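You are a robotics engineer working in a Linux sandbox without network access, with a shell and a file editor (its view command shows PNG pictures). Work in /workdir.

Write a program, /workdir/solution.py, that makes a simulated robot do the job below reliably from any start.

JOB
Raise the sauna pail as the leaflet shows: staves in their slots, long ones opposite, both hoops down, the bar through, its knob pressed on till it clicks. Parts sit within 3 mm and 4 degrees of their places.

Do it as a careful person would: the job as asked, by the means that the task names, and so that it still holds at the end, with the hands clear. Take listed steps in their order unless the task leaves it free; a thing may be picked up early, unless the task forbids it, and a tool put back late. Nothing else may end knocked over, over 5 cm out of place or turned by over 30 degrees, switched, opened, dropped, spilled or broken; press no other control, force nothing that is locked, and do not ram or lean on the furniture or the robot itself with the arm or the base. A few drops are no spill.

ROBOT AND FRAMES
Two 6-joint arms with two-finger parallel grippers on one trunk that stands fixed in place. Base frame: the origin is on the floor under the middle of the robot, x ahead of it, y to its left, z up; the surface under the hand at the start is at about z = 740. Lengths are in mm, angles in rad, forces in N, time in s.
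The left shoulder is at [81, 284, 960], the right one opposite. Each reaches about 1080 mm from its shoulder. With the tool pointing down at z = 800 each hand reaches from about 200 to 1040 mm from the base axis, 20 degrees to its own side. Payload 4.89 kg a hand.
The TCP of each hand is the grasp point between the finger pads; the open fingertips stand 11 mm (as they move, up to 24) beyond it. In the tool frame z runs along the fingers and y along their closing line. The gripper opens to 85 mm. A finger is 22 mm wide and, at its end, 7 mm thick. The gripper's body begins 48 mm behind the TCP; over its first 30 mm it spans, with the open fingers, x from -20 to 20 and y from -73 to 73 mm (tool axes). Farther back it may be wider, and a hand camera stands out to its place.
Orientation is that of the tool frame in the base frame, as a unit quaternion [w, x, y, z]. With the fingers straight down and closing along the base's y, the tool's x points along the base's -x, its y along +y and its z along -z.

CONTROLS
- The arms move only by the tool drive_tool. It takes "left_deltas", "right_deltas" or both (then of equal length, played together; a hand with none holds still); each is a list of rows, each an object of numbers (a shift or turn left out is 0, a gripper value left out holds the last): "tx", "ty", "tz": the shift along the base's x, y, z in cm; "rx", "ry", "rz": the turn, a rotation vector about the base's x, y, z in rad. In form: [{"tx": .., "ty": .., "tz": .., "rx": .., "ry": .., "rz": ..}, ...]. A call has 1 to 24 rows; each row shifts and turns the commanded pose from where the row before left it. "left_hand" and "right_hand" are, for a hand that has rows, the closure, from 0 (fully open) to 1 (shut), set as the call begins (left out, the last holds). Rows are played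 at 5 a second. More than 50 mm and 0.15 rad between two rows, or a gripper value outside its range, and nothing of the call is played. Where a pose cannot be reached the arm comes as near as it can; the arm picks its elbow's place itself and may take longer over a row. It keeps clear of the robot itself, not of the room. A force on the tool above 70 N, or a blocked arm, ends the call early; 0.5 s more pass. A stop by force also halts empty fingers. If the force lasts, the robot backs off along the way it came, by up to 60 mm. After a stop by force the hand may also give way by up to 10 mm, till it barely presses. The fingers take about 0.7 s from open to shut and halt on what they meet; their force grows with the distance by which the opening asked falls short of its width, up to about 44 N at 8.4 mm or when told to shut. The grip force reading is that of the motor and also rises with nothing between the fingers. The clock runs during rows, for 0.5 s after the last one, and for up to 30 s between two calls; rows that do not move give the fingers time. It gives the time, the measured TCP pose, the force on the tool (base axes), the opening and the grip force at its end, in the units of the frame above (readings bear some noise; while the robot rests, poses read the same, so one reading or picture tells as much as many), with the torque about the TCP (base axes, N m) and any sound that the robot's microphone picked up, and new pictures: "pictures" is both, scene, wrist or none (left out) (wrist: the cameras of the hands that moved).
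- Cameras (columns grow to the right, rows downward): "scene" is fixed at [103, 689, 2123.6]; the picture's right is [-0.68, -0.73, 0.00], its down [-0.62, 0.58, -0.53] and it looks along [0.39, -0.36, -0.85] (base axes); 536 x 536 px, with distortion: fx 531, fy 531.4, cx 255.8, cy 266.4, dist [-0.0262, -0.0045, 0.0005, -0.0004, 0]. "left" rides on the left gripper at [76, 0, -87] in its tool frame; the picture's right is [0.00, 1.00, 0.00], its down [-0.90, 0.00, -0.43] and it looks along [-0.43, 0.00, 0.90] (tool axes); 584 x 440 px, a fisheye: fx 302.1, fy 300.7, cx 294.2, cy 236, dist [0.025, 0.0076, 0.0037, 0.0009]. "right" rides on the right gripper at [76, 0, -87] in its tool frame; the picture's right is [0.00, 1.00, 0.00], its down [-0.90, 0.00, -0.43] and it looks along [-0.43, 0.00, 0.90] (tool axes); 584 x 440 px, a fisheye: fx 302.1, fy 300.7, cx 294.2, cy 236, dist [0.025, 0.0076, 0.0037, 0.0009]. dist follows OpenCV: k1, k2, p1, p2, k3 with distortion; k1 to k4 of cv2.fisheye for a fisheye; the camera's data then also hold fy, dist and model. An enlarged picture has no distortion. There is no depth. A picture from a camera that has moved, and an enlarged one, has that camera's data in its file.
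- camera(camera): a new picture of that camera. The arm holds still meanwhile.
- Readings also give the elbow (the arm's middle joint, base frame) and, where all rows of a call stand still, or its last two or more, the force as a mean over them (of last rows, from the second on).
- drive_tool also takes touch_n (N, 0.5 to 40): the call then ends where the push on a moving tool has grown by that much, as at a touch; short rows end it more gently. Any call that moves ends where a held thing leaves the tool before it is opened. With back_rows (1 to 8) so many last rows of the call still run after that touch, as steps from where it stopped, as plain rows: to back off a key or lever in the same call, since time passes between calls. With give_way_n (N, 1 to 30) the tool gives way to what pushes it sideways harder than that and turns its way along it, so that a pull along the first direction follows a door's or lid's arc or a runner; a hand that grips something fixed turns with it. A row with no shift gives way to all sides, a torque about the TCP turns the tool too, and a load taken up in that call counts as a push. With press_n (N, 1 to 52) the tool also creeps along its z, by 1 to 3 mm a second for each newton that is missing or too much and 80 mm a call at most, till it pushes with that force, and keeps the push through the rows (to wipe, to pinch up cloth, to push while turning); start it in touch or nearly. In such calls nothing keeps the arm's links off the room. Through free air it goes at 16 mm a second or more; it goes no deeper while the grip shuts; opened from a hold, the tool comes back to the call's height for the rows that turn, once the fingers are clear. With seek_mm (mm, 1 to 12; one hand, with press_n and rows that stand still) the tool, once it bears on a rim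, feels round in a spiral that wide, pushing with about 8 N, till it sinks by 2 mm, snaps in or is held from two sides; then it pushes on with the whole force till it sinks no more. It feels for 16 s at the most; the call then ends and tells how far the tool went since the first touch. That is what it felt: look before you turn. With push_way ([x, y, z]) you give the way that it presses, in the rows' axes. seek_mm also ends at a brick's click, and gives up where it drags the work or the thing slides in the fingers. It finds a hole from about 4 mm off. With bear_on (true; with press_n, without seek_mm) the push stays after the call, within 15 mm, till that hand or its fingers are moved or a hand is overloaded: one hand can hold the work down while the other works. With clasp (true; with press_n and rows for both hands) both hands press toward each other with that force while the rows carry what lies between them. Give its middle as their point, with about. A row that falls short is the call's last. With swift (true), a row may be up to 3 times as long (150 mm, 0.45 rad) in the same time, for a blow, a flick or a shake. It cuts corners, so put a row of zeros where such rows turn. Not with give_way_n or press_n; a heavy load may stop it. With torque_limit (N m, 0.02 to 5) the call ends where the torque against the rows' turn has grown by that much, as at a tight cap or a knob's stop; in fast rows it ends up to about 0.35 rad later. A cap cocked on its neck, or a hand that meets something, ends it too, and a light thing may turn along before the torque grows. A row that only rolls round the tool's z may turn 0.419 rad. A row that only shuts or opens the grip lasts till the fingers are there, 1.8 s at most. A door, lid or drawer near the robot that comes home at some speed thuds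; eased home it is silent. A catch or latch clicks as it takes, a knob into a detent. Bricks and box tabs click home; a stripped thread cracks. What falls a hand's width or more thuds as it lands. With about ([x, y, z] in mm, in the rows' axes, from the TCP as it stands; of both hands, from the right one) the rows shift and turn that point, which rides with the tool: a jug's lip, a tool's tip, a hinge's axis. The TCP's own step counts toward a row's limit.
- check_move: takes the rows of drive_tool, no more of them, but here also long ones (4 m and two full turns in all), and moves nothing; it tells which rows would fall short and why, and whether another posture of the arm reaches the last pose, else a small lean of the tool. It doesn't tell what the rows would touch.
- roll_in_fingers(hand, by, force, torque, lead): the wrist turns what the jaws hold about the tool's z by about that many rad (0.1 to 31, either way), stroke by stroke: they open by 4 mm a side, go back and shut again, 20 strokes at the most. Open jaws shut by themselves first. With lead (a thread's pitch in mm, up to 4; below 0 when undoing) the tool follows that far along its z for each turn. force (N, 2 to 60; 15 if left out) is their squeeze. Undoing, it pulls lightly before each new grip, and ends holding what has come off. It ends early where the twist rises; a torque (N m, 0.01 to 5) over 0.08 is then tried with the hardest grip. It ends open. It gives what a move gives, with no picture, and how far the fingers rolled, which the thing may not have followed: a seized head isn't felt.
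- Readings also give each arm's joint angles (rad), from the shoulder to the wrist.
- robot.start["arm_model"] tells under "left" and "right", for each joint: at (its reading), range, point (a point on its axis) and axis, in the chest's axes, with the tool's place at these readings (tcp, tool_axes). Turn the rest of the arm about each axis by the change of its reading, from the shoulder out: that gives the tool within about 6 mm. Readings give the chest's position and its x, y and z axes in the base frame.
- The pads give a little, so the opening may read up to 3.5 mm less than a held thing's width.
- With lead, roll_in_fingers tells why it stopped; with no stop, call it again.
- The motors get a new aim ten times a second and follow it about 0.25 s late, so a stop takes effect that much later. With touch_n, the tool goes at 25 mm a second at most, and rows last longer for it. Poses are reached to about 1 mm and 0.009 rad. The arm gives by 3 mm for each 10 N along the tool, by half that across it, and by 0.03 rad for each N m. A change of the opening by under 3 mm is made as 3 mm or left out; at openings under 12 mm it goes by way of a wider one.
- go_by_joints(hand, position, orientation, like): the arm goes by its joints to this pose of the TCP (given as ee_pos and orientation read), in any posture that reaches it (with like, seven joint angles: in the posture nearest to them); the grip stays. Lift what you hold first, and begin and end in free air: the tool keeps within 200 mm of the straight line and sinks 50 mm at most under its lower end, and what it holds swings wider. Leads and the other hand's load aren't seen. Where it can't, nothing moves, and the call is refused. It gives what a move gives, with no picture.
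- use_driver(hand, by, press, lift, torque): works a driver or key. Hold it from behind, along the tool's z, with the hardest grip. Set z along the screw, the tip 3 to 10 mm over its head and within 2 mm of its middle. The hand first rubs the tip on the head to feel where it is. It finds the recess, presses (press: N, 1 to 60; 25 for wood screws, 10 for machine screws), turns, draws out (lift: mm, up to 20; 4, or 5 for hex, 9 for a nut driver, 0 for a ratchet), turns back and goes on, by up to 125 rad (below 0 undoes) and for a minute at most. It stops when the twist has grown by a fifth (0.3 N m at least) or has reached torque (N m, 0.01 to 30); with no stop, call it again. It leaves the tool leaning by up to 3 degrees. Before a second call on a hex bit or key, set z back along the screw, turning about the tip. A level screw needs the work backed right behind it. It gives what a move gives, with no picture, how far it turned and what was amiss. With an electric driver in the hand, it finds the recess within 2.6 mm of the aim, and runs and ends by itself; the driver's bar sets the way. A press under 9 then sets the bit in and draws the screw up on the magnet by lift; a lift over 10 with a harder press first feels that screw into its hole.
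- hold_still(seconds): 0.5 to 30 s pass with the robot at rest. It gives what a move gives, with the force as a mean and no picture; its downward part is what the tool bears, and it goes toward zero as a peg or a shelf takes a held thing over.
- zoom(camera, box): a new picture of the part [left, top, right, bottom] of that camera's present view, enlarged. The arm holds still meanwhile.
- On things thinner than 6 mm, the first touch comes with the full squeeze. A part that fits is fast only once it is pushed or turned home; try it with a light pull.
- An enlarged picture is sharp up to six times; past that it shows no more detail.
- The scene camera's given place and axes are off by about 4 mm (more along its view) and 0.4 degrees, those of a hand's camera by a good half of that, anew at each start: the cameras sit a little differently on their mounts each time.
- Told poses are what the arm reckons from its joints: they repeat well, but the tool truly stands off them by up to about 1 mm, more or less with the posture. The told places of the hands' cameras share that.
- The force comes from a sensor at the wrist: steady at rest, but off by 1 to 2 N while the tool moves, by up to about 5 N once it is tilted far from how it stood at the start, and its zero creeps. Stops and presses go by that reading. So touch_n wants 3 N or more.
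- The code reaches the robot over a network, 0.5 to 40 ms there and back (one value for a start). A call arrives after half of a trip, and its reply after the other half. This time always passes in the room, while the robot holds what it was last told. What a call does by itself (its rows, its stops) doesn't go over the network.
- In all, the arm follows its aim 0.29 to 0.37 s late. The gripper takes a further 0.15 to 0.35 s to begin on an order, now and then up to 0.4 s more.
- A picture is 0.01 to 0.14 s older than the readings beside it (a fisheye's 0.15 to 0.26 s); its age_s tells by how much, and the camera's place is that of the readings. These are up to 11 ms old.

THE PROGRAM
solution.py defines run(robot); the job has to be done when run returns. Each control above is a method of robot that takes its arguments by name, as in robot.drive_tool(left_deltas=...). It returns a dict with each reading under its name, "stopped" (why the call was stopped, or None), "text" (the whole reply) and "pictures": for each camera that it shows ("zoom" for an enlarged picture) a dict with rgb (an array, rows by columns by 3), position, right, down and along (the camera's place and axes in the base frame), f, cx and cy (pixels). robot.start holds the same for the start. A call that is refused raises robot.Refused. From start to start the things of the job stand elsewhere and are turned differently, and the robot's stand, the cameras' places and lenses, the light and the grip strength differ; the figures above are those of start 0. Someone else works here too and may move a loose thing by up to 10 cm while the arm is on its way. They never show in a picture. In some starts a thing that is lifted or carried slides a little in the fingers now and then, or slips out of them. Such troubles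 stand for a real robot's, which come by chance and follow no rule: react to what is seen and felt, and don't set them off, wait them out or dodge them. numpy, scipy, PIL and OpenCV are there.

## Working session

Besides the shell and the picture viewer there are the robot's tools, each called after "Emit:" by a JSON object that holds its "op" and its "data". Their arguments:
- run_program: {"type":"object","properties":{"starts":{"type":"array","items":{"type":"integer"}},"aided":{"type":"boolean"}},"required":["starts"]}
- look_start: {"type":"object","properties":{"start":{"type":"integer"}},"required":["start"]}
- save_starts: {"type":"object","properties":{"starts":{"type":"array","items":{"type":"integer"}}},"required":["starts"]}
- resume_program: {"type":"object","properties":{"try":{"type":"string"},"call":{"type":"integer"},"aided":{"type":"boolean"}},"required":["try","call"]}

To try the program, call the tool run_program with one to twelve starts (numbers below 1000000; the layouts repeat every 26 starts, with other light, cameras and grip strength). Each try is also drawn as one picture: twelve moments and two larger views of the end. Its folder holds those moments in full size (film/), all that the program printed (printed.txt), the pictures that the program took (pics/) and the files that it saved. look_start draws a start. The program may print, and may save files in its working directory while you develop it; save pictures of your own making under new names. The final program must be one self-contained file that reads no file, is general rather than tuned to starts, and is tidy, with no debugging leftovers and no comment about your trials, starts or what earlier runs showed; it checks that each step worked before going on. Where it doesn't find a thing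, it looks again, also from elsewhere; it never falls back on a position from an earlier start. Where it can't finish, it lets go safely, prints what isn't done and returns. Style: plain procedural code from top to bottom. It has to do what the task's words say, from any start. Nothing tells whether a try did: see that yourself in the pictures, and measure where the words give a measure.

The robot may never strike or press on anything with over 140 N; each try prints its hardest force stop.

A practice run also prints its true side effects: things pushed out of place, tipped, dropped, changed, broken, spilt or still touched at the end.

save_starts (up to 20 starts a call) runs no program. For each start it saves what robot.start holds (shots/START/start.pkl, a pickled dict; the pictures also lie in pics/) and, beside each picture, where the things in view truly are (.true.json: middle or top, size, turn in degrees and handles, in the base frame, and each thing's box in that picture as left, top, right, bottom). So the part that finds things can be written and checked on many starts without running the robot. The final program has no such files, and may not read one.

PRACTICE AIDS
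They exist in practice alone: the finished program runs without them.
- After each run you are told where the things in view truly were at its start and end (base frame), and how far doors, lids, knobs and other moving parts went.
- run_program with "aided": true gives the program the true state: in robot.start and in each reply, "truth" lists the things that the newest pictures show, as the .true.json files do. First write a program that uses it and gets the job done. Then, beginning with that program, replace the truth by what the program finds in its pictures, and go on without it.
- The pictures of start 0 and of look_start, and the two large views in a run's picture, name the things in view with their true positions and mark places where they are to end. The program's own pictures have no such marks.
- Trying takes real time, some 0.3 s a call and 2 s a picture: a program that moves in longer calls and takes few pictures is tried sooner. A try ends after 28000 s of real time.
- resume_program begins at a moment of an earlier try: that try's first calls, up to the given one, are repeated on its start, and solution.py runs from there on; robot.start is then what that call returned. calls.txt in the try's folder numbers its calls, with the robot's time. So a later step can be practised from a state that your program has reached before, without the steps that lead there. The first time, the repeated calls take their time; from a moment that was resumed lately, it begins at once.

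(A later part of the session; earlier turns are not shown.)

```bash
cd /workdir/dev; cat p7_plan.py
```

```text
# ---------------------------------------------------------------- what stands in the way
BENCH = box(np.eye(4), (0, -1500, TABLE - 100), (2000, 1500, TABLE))


def stave_boxes(stave):
    T, top = stave["pose"], TOP[stave["kind"]]
    return [box(T, (-7, -17, 0), (6.5, 17, STEP)), box(T, (-7, -16.5, STEP), (4, 16.5, top)), box(T, (-4, -10, -TENON), (4, 10, 0))]


def thing_boxes(name, T):
    if name in HOOP_SIZES:
        inner, outer, height = HOOP_SIZES[name]
        return [box(T @ turned(k * np.pi / 10 * EZ), (inner - 1, -15, 0), (outer, 15, height)) for k in range(20)]
    if name == "bar":
        return [box(T, (-6, -6, 0), (6, 6, BAR_LENGTH)), box(T, (-12, -12, -HEAD_LENGTH), (12, 12, 0))]
    return [box(T, (-13, -13, 0), (13, 13, KNOB_LENGTH))]


def standing_stave(slot, kind, base=None):
    return {"kind": kind, "pose": (world["base"] if base is None else base) @ slot_frame(slot)}


def scene_boxes(*left_out):
    """Boxes round everything on the bench but the staves, or the things by name, that are left out."""
    staves = [stave for stave in world["staves"] if not any(stave is other for other in left_out)]
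    staves += [standing_stave(slot, kind) for slot, kind in world["placed"].items()]
    things = [part for name, T in world["things"].items() if name not in left_out for part in thing_boxes(name, T)]
    return world["fixed"] + things + [part for stave in staves for part in stave_boxes(stave)]


def obstacles():
    """What a travelling arm keeps clear of: a layer over the bench and whatever stands out of it."""
    layer = box(np.eye(4), (0, -1500, TABLE), (2000, 1500, TABLE + world["layer"]))
    tall = [(T, half) for T, half in scene_boxes() if T[2, 3] + np.abs(T[2, :3]) @ half > TABLE + world["layer"]]
    return [layer] + tall


def lies_on(upper, lower):
    """Whether one stave keeps another from being lifted."""
    points = apply(lower["pose"], np.stack(grid([0], [-15, 0, 15], np.arange(-8, TOP[lower["kind"]], 6)), -1))
    T = upper["pose"]
    return upper is not lower and blocked(STAVES[upper["kind"]], apply(invert(T), points + 6 * EZ), 0 * points + T[2, :3], -1.5).any()


# ---------------------------------------------------------------- choosing grasps
def tool_on(points, along, closing, width, depth):
    """Tool poses whose fingertips, shut to this width, reach depth beyond the points."""
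    return pose_of(points + unit(along) * np.reshape(depth - fingertip(width), (-1, 1)), axes_from(along, closing))


def approach(T):
    """Poses on the way down to a grasp, from the highest on."""
    return [shift(z=55) @ T @ shift(z=-35), shift(z=25) @ T @ shift(z=-35), T @ shift(z=-35), T @ shift(z=-15), T]


def best_grasp(T, cost, opening, width, hands, boxes, own=(), least=1.0):
    """The cheapest of the tool poses T that a hand reaches with its fingers clear: cost, hand, index.

    The fingers are open to opening on their way, and shut to width; own are boxes round the thing itself.
    """
    tips = np.concatenate([hand_balls(opening)[:60][hand_balls(opening)[:60, 2] > fingertip(opening) - 9]])
    shut = hand_balls(width)[:60]
    shut = shut[shut[:, 2] > fingertip(width) - 4]
    costs = np.array([cost + 0.25 * np.nan_to_num(np.where(reaches(hand, T, approach(T)[0]), joint_cost(
        inverse(hand, T), inverse(hand, rest_pose(hand))), np.inf), nan=np.inf, posinf=np.inf) + hands[hand] for hand in hands])
    k = np.flatnonzero(np.isfinite(costs.min(0)))
    k = k[box_gaps(carried_balls(T[k], shut), [BENCH] + boxes, 1.0).min(1) > 0.7]
    gap = box_gaps(carried_balls(T[k], tips), boxes, 5.0).min(1)
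    k, gap = k[gap > least], gap[gap > least]
    costs = costs[:, k] + 0.12 * (5 - gap) ** 2
    order = np.argsort(costs, axis=None)[:1500]
    for first in range(0, len(order), 30):
        rows, columns = np.unravel_index(order[first:first + 30], costs.shape)
        clear = np.isfinite(costs[rows, columns])
        for step in reversed(approach(T[k[columns]])):
            clear[clear] = hand_gap(step[clear], opening, [BENCH] + boxes + list(own)) > least
        for row, column in zip(rows[clear], columns[clear]):
            hand = list(hands)[row]
            balls = np.concatenate([link_balls(forward(hand, inverse(hand, T[k[column]]))[1])[0],
                                    carried_balls(T[k[column]], hand_balls(opening)[-8:])])
            if box_gaps(balls, [BENCH] + boxes).min() > 6:
                return costs[row, column], hand, k[column]
    return np.inf, None, None


def plan_pick(stave, hands, boxes):
    """The best way to pick a stave up: its cost, hand, tool pose, opening and the width to be felt."""
    S, top, best = stave["pose"], TOP[stave["kind"]], {"cost": np.inf}
    upright = abs(S[2, 2]) > 0.8
    for skews, openings in (([0], (20, 11)), ([-0.6, -0.3, 0.3, 0.6], (42,))):
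        for axis, width in ((1, 35.0), (0, 12.0)):
            if abs(S[2, axis]) > 0.75 or best["cost"] < 6 and any(skews):
                continue
            if upright:
                places, depths = [top - 12 if S[2, 2] > 0 else 8], [12]
            else:
                places, depths = np.arange(8, top - 6, 10), [9, 5.5, 3.5, 1.5, -1, -3.5] if axis else [12, 6, 0, -6]
            place, pitch, roll, skew, side, depth = grid(
                places, np.radians([0, -12, 12, -25, 25, -38, 38, -50, 50]),
                np.radians([0, -6, 6, -12, 12] + ([-25, 25] if abs(S[2, axis]) > 0.2 else [])), skews, [1, -1], depths)
            closing = rotation(skew[:, None] * EZ) @ S[:3, axis]
            down = unit(closing * closing[:, 2:] - EZ)
            lean = rotation(roll[:, None] * np.cross(closing, down))
            along = (lean @ rotation(pitch[:, None] * closing) @ down[..., None])[..., 0]
            closing = (lean @ closing[..., None])[..., 0] * side[:, None]
            T = tool_on(apply(S, place[:, None] * EZ), along, closing, width, depth)
            bite = depth + (7 if axis else 17) + 8 * np.abs(np.sin(pitch)) - 17 * np.abs(np.sin(roll)) * axis
            cost = ((pitch / 0.6) ** 2 + (roll / 0.17) ** 2 + 4 * (skew != 0) + 3 * np.abs(skew) + 1 - along[:, 2] ** 2
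                    + np.where(bite < 5, np.inf, np.clip(12 - bite, 0, None) ** 2 / 12))
            cost += axis if upright else ((place - 0.42 * top) / 30) ** 2 + 2 * (place > top - 48)
            for spare in openings:
                if best["cost"] > cost.min() + 1.5 + (spare < 15):
                    total, hand, k = best_grasp(T, cost + (spare < 15), width + spare, width, hands, boxes, stave_boxes(stave))
                    if total < best["cost"]:
                        best = {"cost": total, "hand": hand, "tool": T[k], "opening": width + spare, "width": width}
                        best["info"] = (place[k], np.degrees([pitch[k], roll[k], skew[k]]).round(), depth[k])  #DEV
    return best


def stave_balls(kind):
    return np.stack(grid([0], [-9, 9], np.append(np.arange(-2, TOP[kind] - 8, 12), TOP[kind] - 8), [11]), -1)


def top_grasps(kind):
    """Tool poses, in the stave's frame, that take it by the faces at its top, with their costs."""
    tilt, aside, side = grid(np.radians([0, -8, 8, -16, 16, -26, 26, -38, 38]), [0, -5, 5], [1, -1])
    points = np.stack([0 * aside - 1.5, aside, 0 * aside + TOP[kind] - 16], -1)
    along = rotation(tilt[:, None] * EX) @ -EZ
    return tool_on(points, along, side[:, None] * EX, 11, 13 - 8 * np.abs(tilt)), (tilt / 0.3) ** 2 + np.abs(aside) / 8


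def passing_grasps():
    """Tool poses, in the stave's frame, that leave its top to the other hand, with their costs and widths."""
    tilt, side = grid(np.radians([0, -25, 25, -50, 50]), [1, -1])
    foot = tool_on(10 * EZ, rotation(tilt[:, None] * EX) @ EZ, side[:, None] * EX, 14, 11)
    place, way, lean, hand_side = grid([44, 30], [1, -1], np.radians([0, -20, 20]), [1, -1])
    middle = tool_on(place[:, None] * EZ, way[:, None] * (rotation(lean[:, None] * EY) @ EX), hand_side[:, None] * EY, 35, 11)
    costs = np.concatenate([tilt ** 2, 0.3 + lean ** 2 + (44 - place) / 40])
    return np.concatenate([foot, middle]), costs, np.array([14.0] * len(foot) + [35.0] * len(middle))


def way_in(hand, slot):
    """A stave's poses on its way into the slot: high up, low outside the ring, over the slot and home."""
    home = world["bases"][hand] @ slot_frame(slot)
    return [home @ shift(15, 0, TOP["short"] + TENON + 8), home @ shift(15, 0, TENON + 5), home @ shift(z=TENON + 5), home]


def can_stand(hand, slot, grasps):
    """Which of the tool poses, given in the stave's frame, let the hand stand a stave in the slot."""
    high, low, over, home = (T @ grasps for T in way_in(hand, slot))
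    boxes, good = scene_boxes(), reaches(hand, home, over, low, high)
    for T, width in ((home, 22), (shift(z=20) @ home, 22), (shift(z=50) @ home, 22), (low, 11), (shift(z=30) @ low, 11)):
        good[good] = hand_gap(T[good], width, boxes) > 2
    good[good] = box_gaps(link_balls(forward(hand, inverse(hand, home[good]))[1]), boxes).min(1, initial=30) > 10
    return good


def hands_apart(grip, width, grasps, openings):
    """Which grasps, in the stave's frame, leave room beside a hand that holds the stave with this grip."""
    holder = carried_balls(invert(grip), np.concatenate([hand_balls(width), hand_balls(width + 20)]))
    return np.array([min(ball_gap(carried_balls(T @ shift(z=-back), hand_balls(opening)), holder) for back in (0, 20)) > 3
                     for T, opening in zip(grasps, openings)], bool)


def next_grasps(giver, slot):
    """Grasps for the other hand, best first: one for the slot if there is any, else one to pass the stave back from."""
    held = arms[giver]["held"]
    grasps, costs = top_grasps(held["kind"])
    widths = np.full(len(grasps), 11.0)
    good = can_stand(OTHER[giver], slot, grasps)
    good[good] = hands_apart(held["grip"], held["width"], grasps[good], widths[good] + 20)
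    if good.any():
        q = inverse(OTHER[giver], way_in(OTHER[giver], slot)[3] @ grasps)
        costs = costs + 0.25 * joint_cost(q, inverse(OTHER[giver], rest_pose(OTHER[giver])))
    else:
        grasps, costs, widths = passing_grasps()
        good = hands_apart(held["grip"], held["width"], grasps, widths + 20)
    return [(grasps[k], widths[k]) for k in np.argsort(costs) if good[k]]


ATTITUDES = Rotation.random(2500, random_state=0).as_matrix()


def meeting_pose(giver, grasp, width):
    """The giver's tool pose for handing its load over, where the taker's pose in the load's frame is grasp."""
    taker, base = OTHER[giver], world["base"][:3, 3]
    to_taker = arms[giver]["held"]["grip"] @ grasp
    R = ATTITUDES[(ATTITUDES[:, 2, 2] < 0.15) & (ATTITUDES[:, 2] @ to_taker[:3, 2] < 0.15)]
    places = base + np.stack(grid([-70, 10], [-230, 230], [150, 210]), -1)
    T = pose_of(places[:, None], R).reshape(-1, 4, 4)
    poses = {giver: [T, T @ shift(z=-70)], taker: [T @ to_taker @ shift(z=-60), T @ to_taker]}
    good = reaches(giver, *poses[giver]) & reaches(taker, *poses[taker])
    q = {hand: [inverse(hand, pose[good]) for pose in poses[hand]] for hand in HANDS}
    T = T[good]
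    cost = (T[:, 2, 3] - base[2]) / 100 - (T[:, 0, 3] - base[0]) / 300
    for hand in HANDS:
        cost += 0.4 * joint_cost(q[hand][0], posture(hand)) + 0.6 * joint_cost(q[hand][0], inverse(hand, rest_pose(hand)))
    boxes = obstacles()
    for k in np.argsort(cost)[:60]:
        links = {hand: link_balls(forward(hand, q[hand][hand == taker][k])[1]) for hand in HANDS}
        if (all(room_gap(hand, np.array([a[k] for a in q[hand]]), boxes).min() > 20 for hand in HANDS)
                and all(ball_gap(links[hand], arm_balls(OTHER[hand], q[OTHER[hand]][hand != taker][k]))[0] > 45 for hand in HANDS)):
            return T[k]
    return None


def watching_pose(hand, target, facing, other_pose):
    """A tool pose from which the camera sees target at close range, about along facing or against it."""
    other_q, ways = inverse(OTHER[hand], other_pose), heading(np.arange(18) * np.pi / 9)
    own_side = unit((arms[hand]["root"] - target) * [1, 1, 0] + 300 * SIDE[hand] * EY)
    for way in ways[np.argsort(-np.abs(ways @ facing) - ways @ own_side)[:8]]:
        T = look_pose(hand, target, target + 230 * way + 120 * EZ, other_q=other_q)
        if T is not None:
            return T
    return None


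def parking_pose(hand):
    """A tool pose that lays the held stave down in a free place away from the base."""
    held, base = arms[hand]["held"], world["base"][:3, 3]
    grip, middle = held["grip"], stave_middle(held["kind"])
    axis = int(np.abs(grip[1, :2]).argmin())
    up = -np.sign(grip[2, axis]) * np.eye(3)[axis]
    x, y, turn, level = grid(np.arange(-200, 260, 20), SIDE[hand] * np.arange(-100, 620, 20), np.arange(12) * np.pi / 6, [0, 22])
    R = rotation(turn[:, None] * EZ) @ axes_from(up, EZ).T
    centres = np.stack([base[0] + x, base[1] + y, TABLE + level + (7, 17)[axis]], -1)
    S = pose_of(centres - R @ middle, R)
    T = S @ invert(grip)
    good = (np.hypot(x, y) > 215) & reaches(hand, T, shift(30, 0, 0) @ T, shift(z=70) @ T)
    S, T, level = S[good], T[good], level[good]
    cost = length((T - arms[hand]["pose"])[:, :3, 3]) / 300 + 0.3 * joint_cost(inverse(hand, T), posture(hand))
    boxes = scene_boxes()
    feet = np.stack(grid([0], [0], [-4, middle[2], 2 * middle[2] + 4], [0]), -1)
    room = np.stack(grid([0], [0], np.linspace(0, 2 * middle[2], 9), [1]), -1)
    room[2:7, 3] = 14
    flat = [(P, half) for P, half in boxes if P[2, 3] + np.abs(P[2, :3]) @ half > TABLE + 22.9]
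    for k in np.array_split(np.argsort(cost), len(cost) // 1500 + 1):
        under = carried_balls(S[k], feet)
        under[..., 2] = TABLE + 20
        k = k[(level[k] == 0) | (box_gaps(under, world["racks"]).max(1) < -1)]
        margin = carried_balls(S[k], room) + [0, 0, 0, 24]
        k = k[np.where(level[k] == 0, box_gaps(margin, boxes, 1.0).min(1), box_gaps(margin, flat, 1.0).min(1)) > 0]
        k = [i for i in k if all(cv2.pointPolygonTest(world["bench"], tuple(p[:2]), True) > 35 for p in apply(S[i], feet[:, :3]))]
        for i in k[:40]:
            if hand_gap(np.array([shift(z=z) @ T[i] for z in (2, 30)]), held["width"] + 16, boxes).min() > 1:
                return T[i]
    return None
```

```bash
cd /workdir/dev; cat p8_stave.py
```

```text
# ---------------------------------------------------------------- looking
class Trouble(Exception):
    """A step didn't go as planned."""


def move(robot, goals, widths=None, still=1):
    if any(T is None for T in goals.values()) or not travel(robot, goals, widths, still):
        raise Trouble("the arms found no way")


def calibrate(robot, hand):
    """Learns from views of the slots how the hand's camera sits, and where the base is for this arm."""
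    centre, side, views = world["base"][:3, 3], SIDE[hand], []
    q = inverse(hand, pose_of(centre + [-60, 60 * side, 150], axes_from(-EZ, EY)))[0]
    for roll, eye in ((-2.3, (0, 0, 260)), (-0.8, (-170, 0, 230)), (-0.8, (0, 0, 260)), (0.8, (0, 0, 260)),
                      (0.8, (-30, 170 * side, 230)), (2.3, (0, 0, 260))):
        T = look_pose(hand, centre, centre + eye, start=np.append(q[:5], roll))
        if T is not None and travel(robot, {hand: T}, still=2):
            views.append(take_view(robot, hand, around(centre, 102)))
    for _ in range(2):
        world["bases"][hand] = fit_mount(hand, views) if views else None
    if world["bases"][hand] is None:
        raise Trouble("the base's slots weren't seen clearly")


def survey(robot, twist=0.0):
    """Views of the whole bench, three of each of eight patches: a list of centres with their views."""
    patches = []
    for x, y in ((-90, -160), (190, -160), (190, 160), (-90, 160)):
        centres = {hand: world["base"][:3, 3] + [x, 320 * SIDE[hand] + y, -10] for hand in HANDS}
        views = {hand: [] for hand in HANDS}
        for way in heading(twist + np.pi * np.array([1, 1 / 3, -1 / 3])):
            move(robot, {hand: look_pose(hand, centre, centre + 140 * way + 400 * EZ) for hand, centre in centres.items()}, still=2)
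            for hand in HANDS:
                views[hand].append(take_view(robot, hand, around(centres[hand], 215)))
        patches += [(centres[hand], views[hand]) for hand in HANDS]
    return patches


def list_staves(patches):
    """Enters all the loose staves that a survey shows."""
    found = [stave for centre, views in patches for stave in
             find_staves(views, centre, 215, [view for other, more in patches if other is not centre for view in more])]
    world["staves"] = []
    for stave in sorted(found, key=lambda stave: -stave["grade"]):
        if not any(clash(other, stave) for other in world["staves"]):
            world["staves"].append(stave)
    trace("survey", len(world["staves"]), [(s["kind"][0], *stave_centre(s).round().tolist(), round(float(s["grade"]), 2)) for s in world["staves"]])  #DEV


def look_at(robot, hand, centre, radius, height=260.0):
    """Three views, from different sides, of what lies within the radius round centre."""
    back, views = unit((arms[hand]["root"] - centre) * [1, 1, 0]), []
    for angle in (1.9, 0.0, -1.9):
        eye = centre + 0.38 * height * rotation(angle * EZ) @ back + height * EZ
        T = look_pose(hand, centre, eye)
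        if T is not None and travel(robot, {hand: T}, {hand: OPEN}, still=2):
            views.append(take_view(robot, hand, around(centre, radius)))
    if len(views) < 2:
        raise Trouble("no place to look from")
    return views


def look_for_staves(robot, hand, centre, radius=125.0):
    """Brings the list of loose staves up to date round centre, and marks those just seen."""
    centre = np.append(centre[:2], TABLE + 15)
    views = look_at(robot, hand, centre, radius, max(260, 1.9 * radius))

    def shown(stave):
        return np.mean([in_picture(view, project(view, stave_core(stave))).mean() for view in views])

    seen = [stave for stave in find_staves(views, centre, radius) if shown(stave) > 0.8]
    kept = [stave for stave in world["staves"] if shown(stave) < 0.9 and not any(clash(other, stave) for other in seen)]
    world["staves"], world["fresh"] = seen + kept, seen
    trace("look", hand, centre[:2], "views", views[0]["n"], "left", len(world["staves"]), [(s["kind"][0], *stave_centre(s).round().tolist(), round(float(s["grade"]), 2)) for s in seen])  #DEV


# ---------------------------------------------------------------- holding
def hold(hand, kind, grip, width):
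    """Notes that the hand holds a thing whose pose in the tool frame is grip."""
    arms[hand]["held"] = {"kind": kind, "grip": grip, "width": width}
    arms[hand]["load"] = carried_balls(grip, load_balls(kind))


def load_balls(kind):
    return stave_balls(kind)


def holds(hand):
    held = arms[hand]["held"]
    return held is not None and -4.5 < arms[hand]["width"] - held["width"] < 3.5


def forget_load(hand):
    arms[hand].update(held=None, load=np.zeros((0, 4)))


def between_pads(grip, width):
    """The grip of a stave once the pads have squared and centred it."""
    across = grip[:3, int(width > 25)]
    across = across * np.sign(across[1])
    grip = turned(np.cross(across, EY) * np.arccos(min(1.0, across[1])) / (length(np.cross(across, EY)) + 1e-9)) @ grip
    return shift(y=-apply(grip, np.array([-1.5 * (width < 12.5), 0, 0]))[1]) @ grip


def held_pose(hand):
    return arms[hand]["pose"] @ arms[hand]["held"]["grip"]


def locate_held(robot, holder, judge):
    """Looks with both cameras how a stave sits in the hand. Gives its pose as the judge's arm reckons."""
    held = arms[holder]["held"]
    kind, T = held["kind"], held_pose(holder)
    outline_box = apply(T, np.stack(grid([-15, 15], [-28, 28], [-TENON - 18, TOP[kind] + 18]), -1))
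    views = [take_view(robot, hand, outline_box) for hand in (judge, OTHER[judge])]

    def fit(kind, T, reaches):
        return (*fit_model(STAVES[kind], T, views, reaches, 0.5), kind)

    def flipped(kind, T, signs):
        return T @ pose_of(stave_middle(kind)) @ np.diag(signs + (1,)) @ pose_of(-stave_middle(kind))

    best = max((fit(kind, flipped(kind, T, signs), (5, 3, 1.8, 1.0)) for signs in FLIPS[:1 if held.get("sure") else 4]),
               key=lambda found: found[1])
    if best[1] < 0.6:
        tool = arms[holder]["pose"]
        slips = [turned(angle * tool[:3, 1], tool[:3, 3]) @ T @ shift(z=way)
                 for angle, way in zip(*grid([0, -0.12, 0.12, -0.26, 0.26, -0.42, 0.42], [0, -9, 9, -20, 20]))]
        rough = sorted((fit(kind, start, (7, 4, 2.5)) for start in slips), key=lambda found: -found[1])[:2]
        best = max([best] + [fit(kind, flipped(kind, start, signs), (4, 2.5, 1.8, 1.0)) for start, _, _ in rough for signs in FLIPS],
                   key=lambda found: found[1])
    found, grade, kind = best
    d = invert(T) @ found; trace("held", holder, judge, "views", views[0]["n"], kind, round(grade, 2), d[:3, 3], np.degrees(turn_between(np.eye(4), d)), "w", arms[holder]["width"])  #DEV
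    if grade < 0.4:
        raise Trouble("the stave in the hand wasn't seen clearly")
    own = fit_model(STAVES[kind], found, views[:1], (1.5, 0.8), 0.5, (0.3, 0.3, 0.3, 1e-4, 1e-4, 1e-4))[0]
    trace("   own", (invert(found) @ own)[:3, 3])  #DEV
    hold(holder, kind, invert(arms[holder]["pose"]) @ (own if judge == holder else found), held["width"])
    arms[holder]["held"]["sure"] = grade > 0.6
    return own


# ---------------------------------------------------------------- picking up and putting down
def reach_down(robot, hand, T, force=5.0):
    """Moves gently to T and stops at a touch. Gives the way that was left."""
    reply = go(robot, hand, T, step=5.0, touch_n=force)
    left = length((T - arms[hand]["pose"])[:3, 3]) if reply["stopped"] else 0.0
    if reply["stopped"]: trace("   touched", hand, "left", round(left, 1), arms[hand]["force"])  #DEV
    return left


def back_off(robot, hand, back=35.0, up=55.0):
    T = arms[hand]["aim"] @ shift(z=-back)
    go(robot, hand, T, shift(z=up) @ T)


def pick_stave(robot, stave, plan):
    hand, T, kind = plan["hand"], plan["tool"], stave["kind"]
    trace("pick", hand, kind, stave_centre(stave), round(plan["cost"], 1), plan["info"], plan["opening"])  #DEV
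    move(robot, {hand: approach(T)[0]}, {hand: plan["opening"]})
    go(robot, hand, approach(T)[1], still=1)
    view = take_view(robot, hand, apply(stave["pose"], STAVES[kind]["corners"] * [1, 1.6, 1.1]))
    covers = [(STAVES[other["kind"]], other["pose"]) for other in world["fresh"] if other is not stave]
    S, grade = fit_model(STAVES[kind], stave["pose"], [view], (4, 2.5, 1.5), spread=(0.3, 2, 2, 0.02, 1e-3, 1e-3), covers=covers)
    drift = apply(S, stave_middle(kind)) - stave_centre(stave)
    trace("   check view", view["n"], round(grade, 2), drift)  #DEV
    if grade < 0.4 or length(drift) > 5:
        raise Trouble("the stave isn't where it was")
    S, T = pose_of(drift * [1, 1, 0]) @ stave["pose"], pose_of(drift * [1, 1, 0]) @ T
    go(robot, hand, approach(T)[2])
    left = reach_down(robot, hand, T)
    if left > 4.5:
        raise Trouble("the fingers met something above the stave")
    if left:
        go(robot, hand, arms[hand]["aim"] @ shift(z=-2.0))
    set_width(robot, hand, 0)
    hold(hand, kind, between_pads(invert(arms[hand]["pose"]) @ S, plan["width"]), plan["width"])
    trace("   shut", arms[hand]["width"], arms[hand]["force"])  #DEV
    if holds(hand):
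        world["staves"] = [other for other in world["staves"] if other is not stave]
        go(robot, hand, shift(z=20) @ arms[hand]["aim"], step=7.0)
        go(robot, hand, shift(z=55) @ arms[hand]["aim"], step=20.0)
    if not holds(hand):
        raise Trouble("the stave didn't stay in the fingers")


def park(robot, hand):
    """Lays the held stave down out of the way."""
    held, T = arms[hand]["held"], parking_pose(hand)
    if T is None:
        raise Trouble("there is no free place for a stave")
    trace("park", hand, T[:3, 3])  #DEV
    move(robot, {hand: shift(z=70) @ T})
    go(robot, hand, shift(z=14) @ T)
    reach_down(robot, hand, shift(z=-4) @ T, 4.0)
    if holds(hand):
        world["staves"].append({"kind": held["kind"], "pose": T @ held["grip"], "grade": 0.7})
    else:
        raise Trouble("the stave slipped out")
    set_width(robot, hand, held["width"] + 16)
    forget_load(hand)
    back_off(robot, hand)


# ---------------------------------------------------------------- handing over and standing staves
def hand_over(robot, giver, slot):
    """Passes the stave to the other hand, unless a look at it shows that another grasp is needed."""
    taker = OTHER[giver]
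    for grasp, width in next_grasps(giver, slot)[:4]:
        T = meeting_pose(giver, grasp, width)
        if T is not None:
            break
    else:
        raise Trouble("the hands found no way to meet")
    planned = T @ arms[giver]["held"]["grip"] @ grasp
    trace("meet", giver, T[:3, 3], T[:3, 2], planned[:3, 2], "grasp", grasp[:3, 3], grasp[:3, 2], width)  #DEV
    move(robot, {giver: T, taker: planned @ shift(z=-60)}, {taker: width + 20}, still=2)
    S = locate_held(robot, giver, taker)
    options = [(S @ grasp, width) for grasp, width in next_grasps(giver, slot)[:12]]
    options = [(goal, opening) for goal, opening in options if opening == width and reaches(taker, goal, arms[taker]["aim"])[0]
               and length((goal - planned)[:3, 3]) < 25 and length(turn_between(goal, planned)) < 0.45]
    if not options:
        trace("   other grasp needed")  #DEV
        return
    goal = options[0][0]
    go(robot, taker, goal @ shift(z=-55), goal @ shift(z=-38))
    if reach_down(robot, taker, goal, 6.0) > 3 or not holds(giver):
        go(robot, taker, goal @ shift(z=-60))
        raise Trouble("the second hand didn't get round the stave")
    set_width(robot, taker, 0)
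    hold(taker, arms[giver]["held"]["kind"], between_pads(invert(arms[taker]["pose"]) @ S, width), width)
    arms[taker]["held"]["sure"] = arms[giver]["held"]["sure"]
    trace("   taken", arms[taker]["width"], arms[taker]["force"], arms[giver]["force"])  #DEV
    loser = giver if holds(taker) else taker
    opening = (arms[giver]["held"]["width"] if loser == giver else width) + 20
    forget_load(loser)
    set_width(robot, loser, opening)
    go(robot, loser, arms[loser]["aim"] @ shift(z=-70))
    if loser == taker:
        raise Trouble("the second hand didn't get hold of the stave")


def ready_for(hand, slot):
    held = arms[hand]["held"]
    grasp = invert(held["grip"])
    return held["width"] < 12.5 and grasp[2, 3] > STEP + 15 and can_stand(hand, slot, grasp[None])[0]


def stand_stave(robot, hand, slot):
    """Stands the held stave in the slot, unless a look at it shows that another grasp is needed."""
    kind, other = arms[hand]["held"]["kind"], OTHER[hand]
    S = way_in(hand, slot)[0]
    T = S @ invert(arms[hand]["held"]["grip"])
    move(robot, {hand: T, other: watching_pose(other, apply(S, stave_middle(kind) - 10 * EZ), S[:3, 0], T)}, {other: OPEN}, still=2)
    locate_held(robot, hand, hand)
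    if not ready_for(hand, slot):
        trace("   not ready after look")  #DEV
        return
    grasp = invert(arms[hand]["held"]["grip"])
    high, low, over, home = way_in(hand, slot)
    go(robot, hand, high @ grasp)
    if go(robot, hand, shift(z=25) @ low @ grasp, step=18.0)["stopped"] or reach_down(robot, hand, low @ grasp, 6.0):
        go(robot, hand, high @ grasp)
        raise Trouble("something lies beside the slot")
    for aside in ((0, 0), (0, 2), (0, -2), (-1.8, 0), (1.8, 0)):
        reach_down(robot, hand, over @ shift(*aside) @ grasp, 6.0)
        lag = (over @ shift(*aside) - held_pose(hand))[:3, 3] * [1, 1, 0]
        reach_down(robot, hand, home @ shift(*aside, -4) @ grasp, 7.0)
        at = invert(home) @ held_pose(hand)
        trace("   seat", slot, aside, "lag", lag, "at", at[:3, 3], "force", arms[hand]["force"] @ home[:3, :3], arms[hand]["width"])  #DEV
        if not holds(hand):
            raise Trouble("the stave slipped out")
        if at[2, 3] < 3:
            break
        go(robot, hand, over @ shift(*aside) @ grasp, step=5.0)
    else:
        go(robot, hand, low @ grasp, high @ grasp, step=12.0)
        raise Trouble("the tenon didn't find its slot")
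    go(robot, hand, shift(z=1.0) @ arms[hand]["aim"])
    forget_load(hand)
    set_width(robot, hand, 22)
    world["placed"][slot] = kind
    go(robot, hand, shift(z=35) @ arms[hand]["aim"], step=12.0)
    go(robot, hand, shift(z=30) @ arms[hand]["aim"])


def hinders(stave, slot):
    """Whether a loose stave lies on the base, or so near the slot that it can't be taken once that is filled."""
    core, place = stave_core(stave)[:, :2], (world["base"] @ slot_frame(slot))[:2, 3]
    return (length(core - world["base"][:2, 3]).min() < BASE_RADIUS + 2 or length(core - place).min() < 45
            or length(core.mean(0) - place) < 100)


def choose_stave(slot, kind):
    """The stave to pick next for this slot or to get out of the way, with the plan for it."""
    staves = world["staves"]
    wanted = [stave for stave in staves if hinders(stave, slot)] or [stave for stave in staves if stave["kind"] == kind]
    fits = {hand: can_stand(hand, slot, top_grasps(kind)[0]).any() for hand in HANDS}
    options = []
    for stave in staves:
        centre = stave_centre(stave)
        apart = min([length(stave_core(stave)[:, None] - stave_core(other)).min() for other in wanted], default=np.inf)
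        if apart < 45 and not any(lies_on(other, stave) for other in staves):
            plan = plan_pick(stave, {hand: 1.5 * (not fits[OTHER[hand]]) for hand in HANDS}, scene_boxes(stave))
            cost = (plan["cost"] + 4 * (apart > 0) + min(length(centre - world["base"][:3, 3]), 280) / 40 + 10 * max(0, 0.62 - stave["grade"])
                    - 2.5 * any(stave is other for other in world["fresh"])
                    + 3 * sum(length(centre - place) < 25 for place in world["failed"]))
            options.append((cost, stave, plan))
    cost, stave, plan = min(options + [(np.inf, None, None)], key=lambda option: option[0])
    return (stave, plan) if np.isfinite(cost) else (None, None)


def fetch_stave(robot, slot, kind):
    """Picks up a stave for the slot, or one that is in the way."""
    world["fresh"] = []
    for _ in range(6):
        stave, plan = choose_stave(slot, kind)
        if stave is None:
            world["surveys"] += 1
            list_staves(survey(robot, 0.7 * world["surveys"]))
            if choose_stave(slot, kind)[0] is None:
                break
        elif any(stave is other for other in world["fresh"]):
            world["doubts"] = [stave_centre(stave)]
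            world["failed"].append(stave_centre(stave))
            pick_stave(robot, stave, plan)
            world["doubts"] = []
            world["failed"].pop()
            return
        else:
            look_for_staves(robot, plan["hand"], stave_centre(stave), 125 + 20 * (stave["kind"] == "long"))
    raise Trouble("no %s stave was found that can be taken" % kind)


def recover(robot):
    """After trouble: opens hands that hold nothing sure, raises them and notes where a load may have fallen."""
    for hand in HANDS:
        drive(robot, {hand: []}, still=1)
        held = arms[hand]["held"]
        if held and not holds(hand):
            world["doubts"].append(arms[hand]["pose"][:3, 3])
            forget_load(hand)
            set_width(robot, hand, max(arms[hand]["width"], held["width"]) + 12)
        if room_gap(hand, posture(hand), obstacles())[0] < 10:
            back_off(robot, hand, 0 if arms[hand]["held"] else 25, 60)


def fill_slot(robot, slot, kind):
    """One move towards having a stave stand in the slot."""
    hand = next((hand for hand in HANDS if arms[hand]["held"]), None)
    if hand is None and world["doubts"]:
        place = world["doubts"].pop()
        look_for_staves(robot, "left" if place[1] > 0 else "right", place, 200.0)
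    elif hand is None:
        fetch_stave(robot, slot, kind)
    elif not holds(hand):
        raise Trouble("the stave slipped out")
    elif arms[hand]["held"]["width"] > 12.5 and (arms[hand]["held"]["kind"] != kind or any(hinders(stave, slot) for stave in world["staves"])):
        park(robot, hand)
    elif arms[hand]["held"]["kind"] == kind and ready_for(hand, slot):
        stand_stave(robot, hand, slot)
    else:
        hand_over(robot, hand, slot)


def next_slot():
    """The slot to fill next, in the leaflet's order, and its kind of stave."""
    for kind, fronts in (("long", ([4], [12])), ("short", ([3, 2, 1, 0], [13, 14, 15, 0])), ("short", ([5, 6, 7, 8], [11, 10, 9, 8]))):
        slots = [next((slot for slot in front if slot not in world["placed"]), None) for front in fronts]
        slots = [slot for slot in slots if slot is not None]
        if slots:
            return min(slots, key=lambda slot: (slot % 8 == 0, sum(hinders(stave, slot) for stave in world["staves"]))), kind


def raise_staves(robot):
    while len(world["placed"]) < SLOTS:
        slot, kind = next_slot()
        trace("=== slot", slot, kind, "calls", world["calls"])  #DEV
        snapshot()  #DEV
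        troubles = 0
        for _ in range(60):
            try:
                fill_slot(robot, slot, kind)
            except Trouble as trouble:
                trace("TROUBLE", trouble)  #DEV
                troubles += 1
                if troubles > 8:
                    raise
                recover(robot)
            if slot in world["placed"]:
                break
        else:
            raise Trouble("a stave couldn't be stood in its slot")


def get_ready(robot):
    world.update(mount={}, bases={}, staves=[], fresh=[], failed=[], doubts=[], placed={}, things={}, surveys=0, layer=130.0)
    for hand in HANDS:
        arms[hand] = {"lens": make_view(robot.start["pictures"][hand], hand), "held": None, "load": np.zeros((0, 4)),
                      "root": np.array(robot.start["arm_model"][hand]["point"][0]) + robot.start["chest position"]}
    read(robot.start)
    for hand in HANDS:
        arms[hand]["aim"] = arms[hand]["pose"]
    world["base"] = max((spot_base(arms[hand]["lens"]) for hand in HANDS), key=lambda found: found[0])[1]
    world["fixed"] = [box(pose_of(world["base"][:3, 3]), (180, -330, -20), (450, 330, 240))]
    for hand in HANDS:
        calibrate(robot, hand)
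    world["base"] = pose_of(sum(world["bases"].values())[:3, 3] / 2, world["bases"]["left"][:3, :3])
    patches = survey(robot)
    views = [view for _, views in patches for view in views]
    find_fixed(views)
    list_staves(patches)
    for name in MODELS:
        grade, T = find_thing(name, views, world["base"][:3, 3] + 60 * EX, np.array([360, 680]))
        if grade > 0.5:
            world["things"][name] = T
    if "bar" in world["things"]:
        T = world["things"]["bar"]
        rest = pose_of(apply(T, 91 * EZ) * [1, 1, 0] + TABLE * EZ, axes_from(EZ, T[:3, 2]))
        world["fixed"] += [box(rest, (-17, -68, 0), (17, 68, 9))] + [box(rest, (-17, y - 9, 0), (17, y + 9, 24)) for y in (-58, 58)]
        world["staves"] = [stave for stave in world["staves"] if has_room(stave)]
    world["layer"] = 45.0
```

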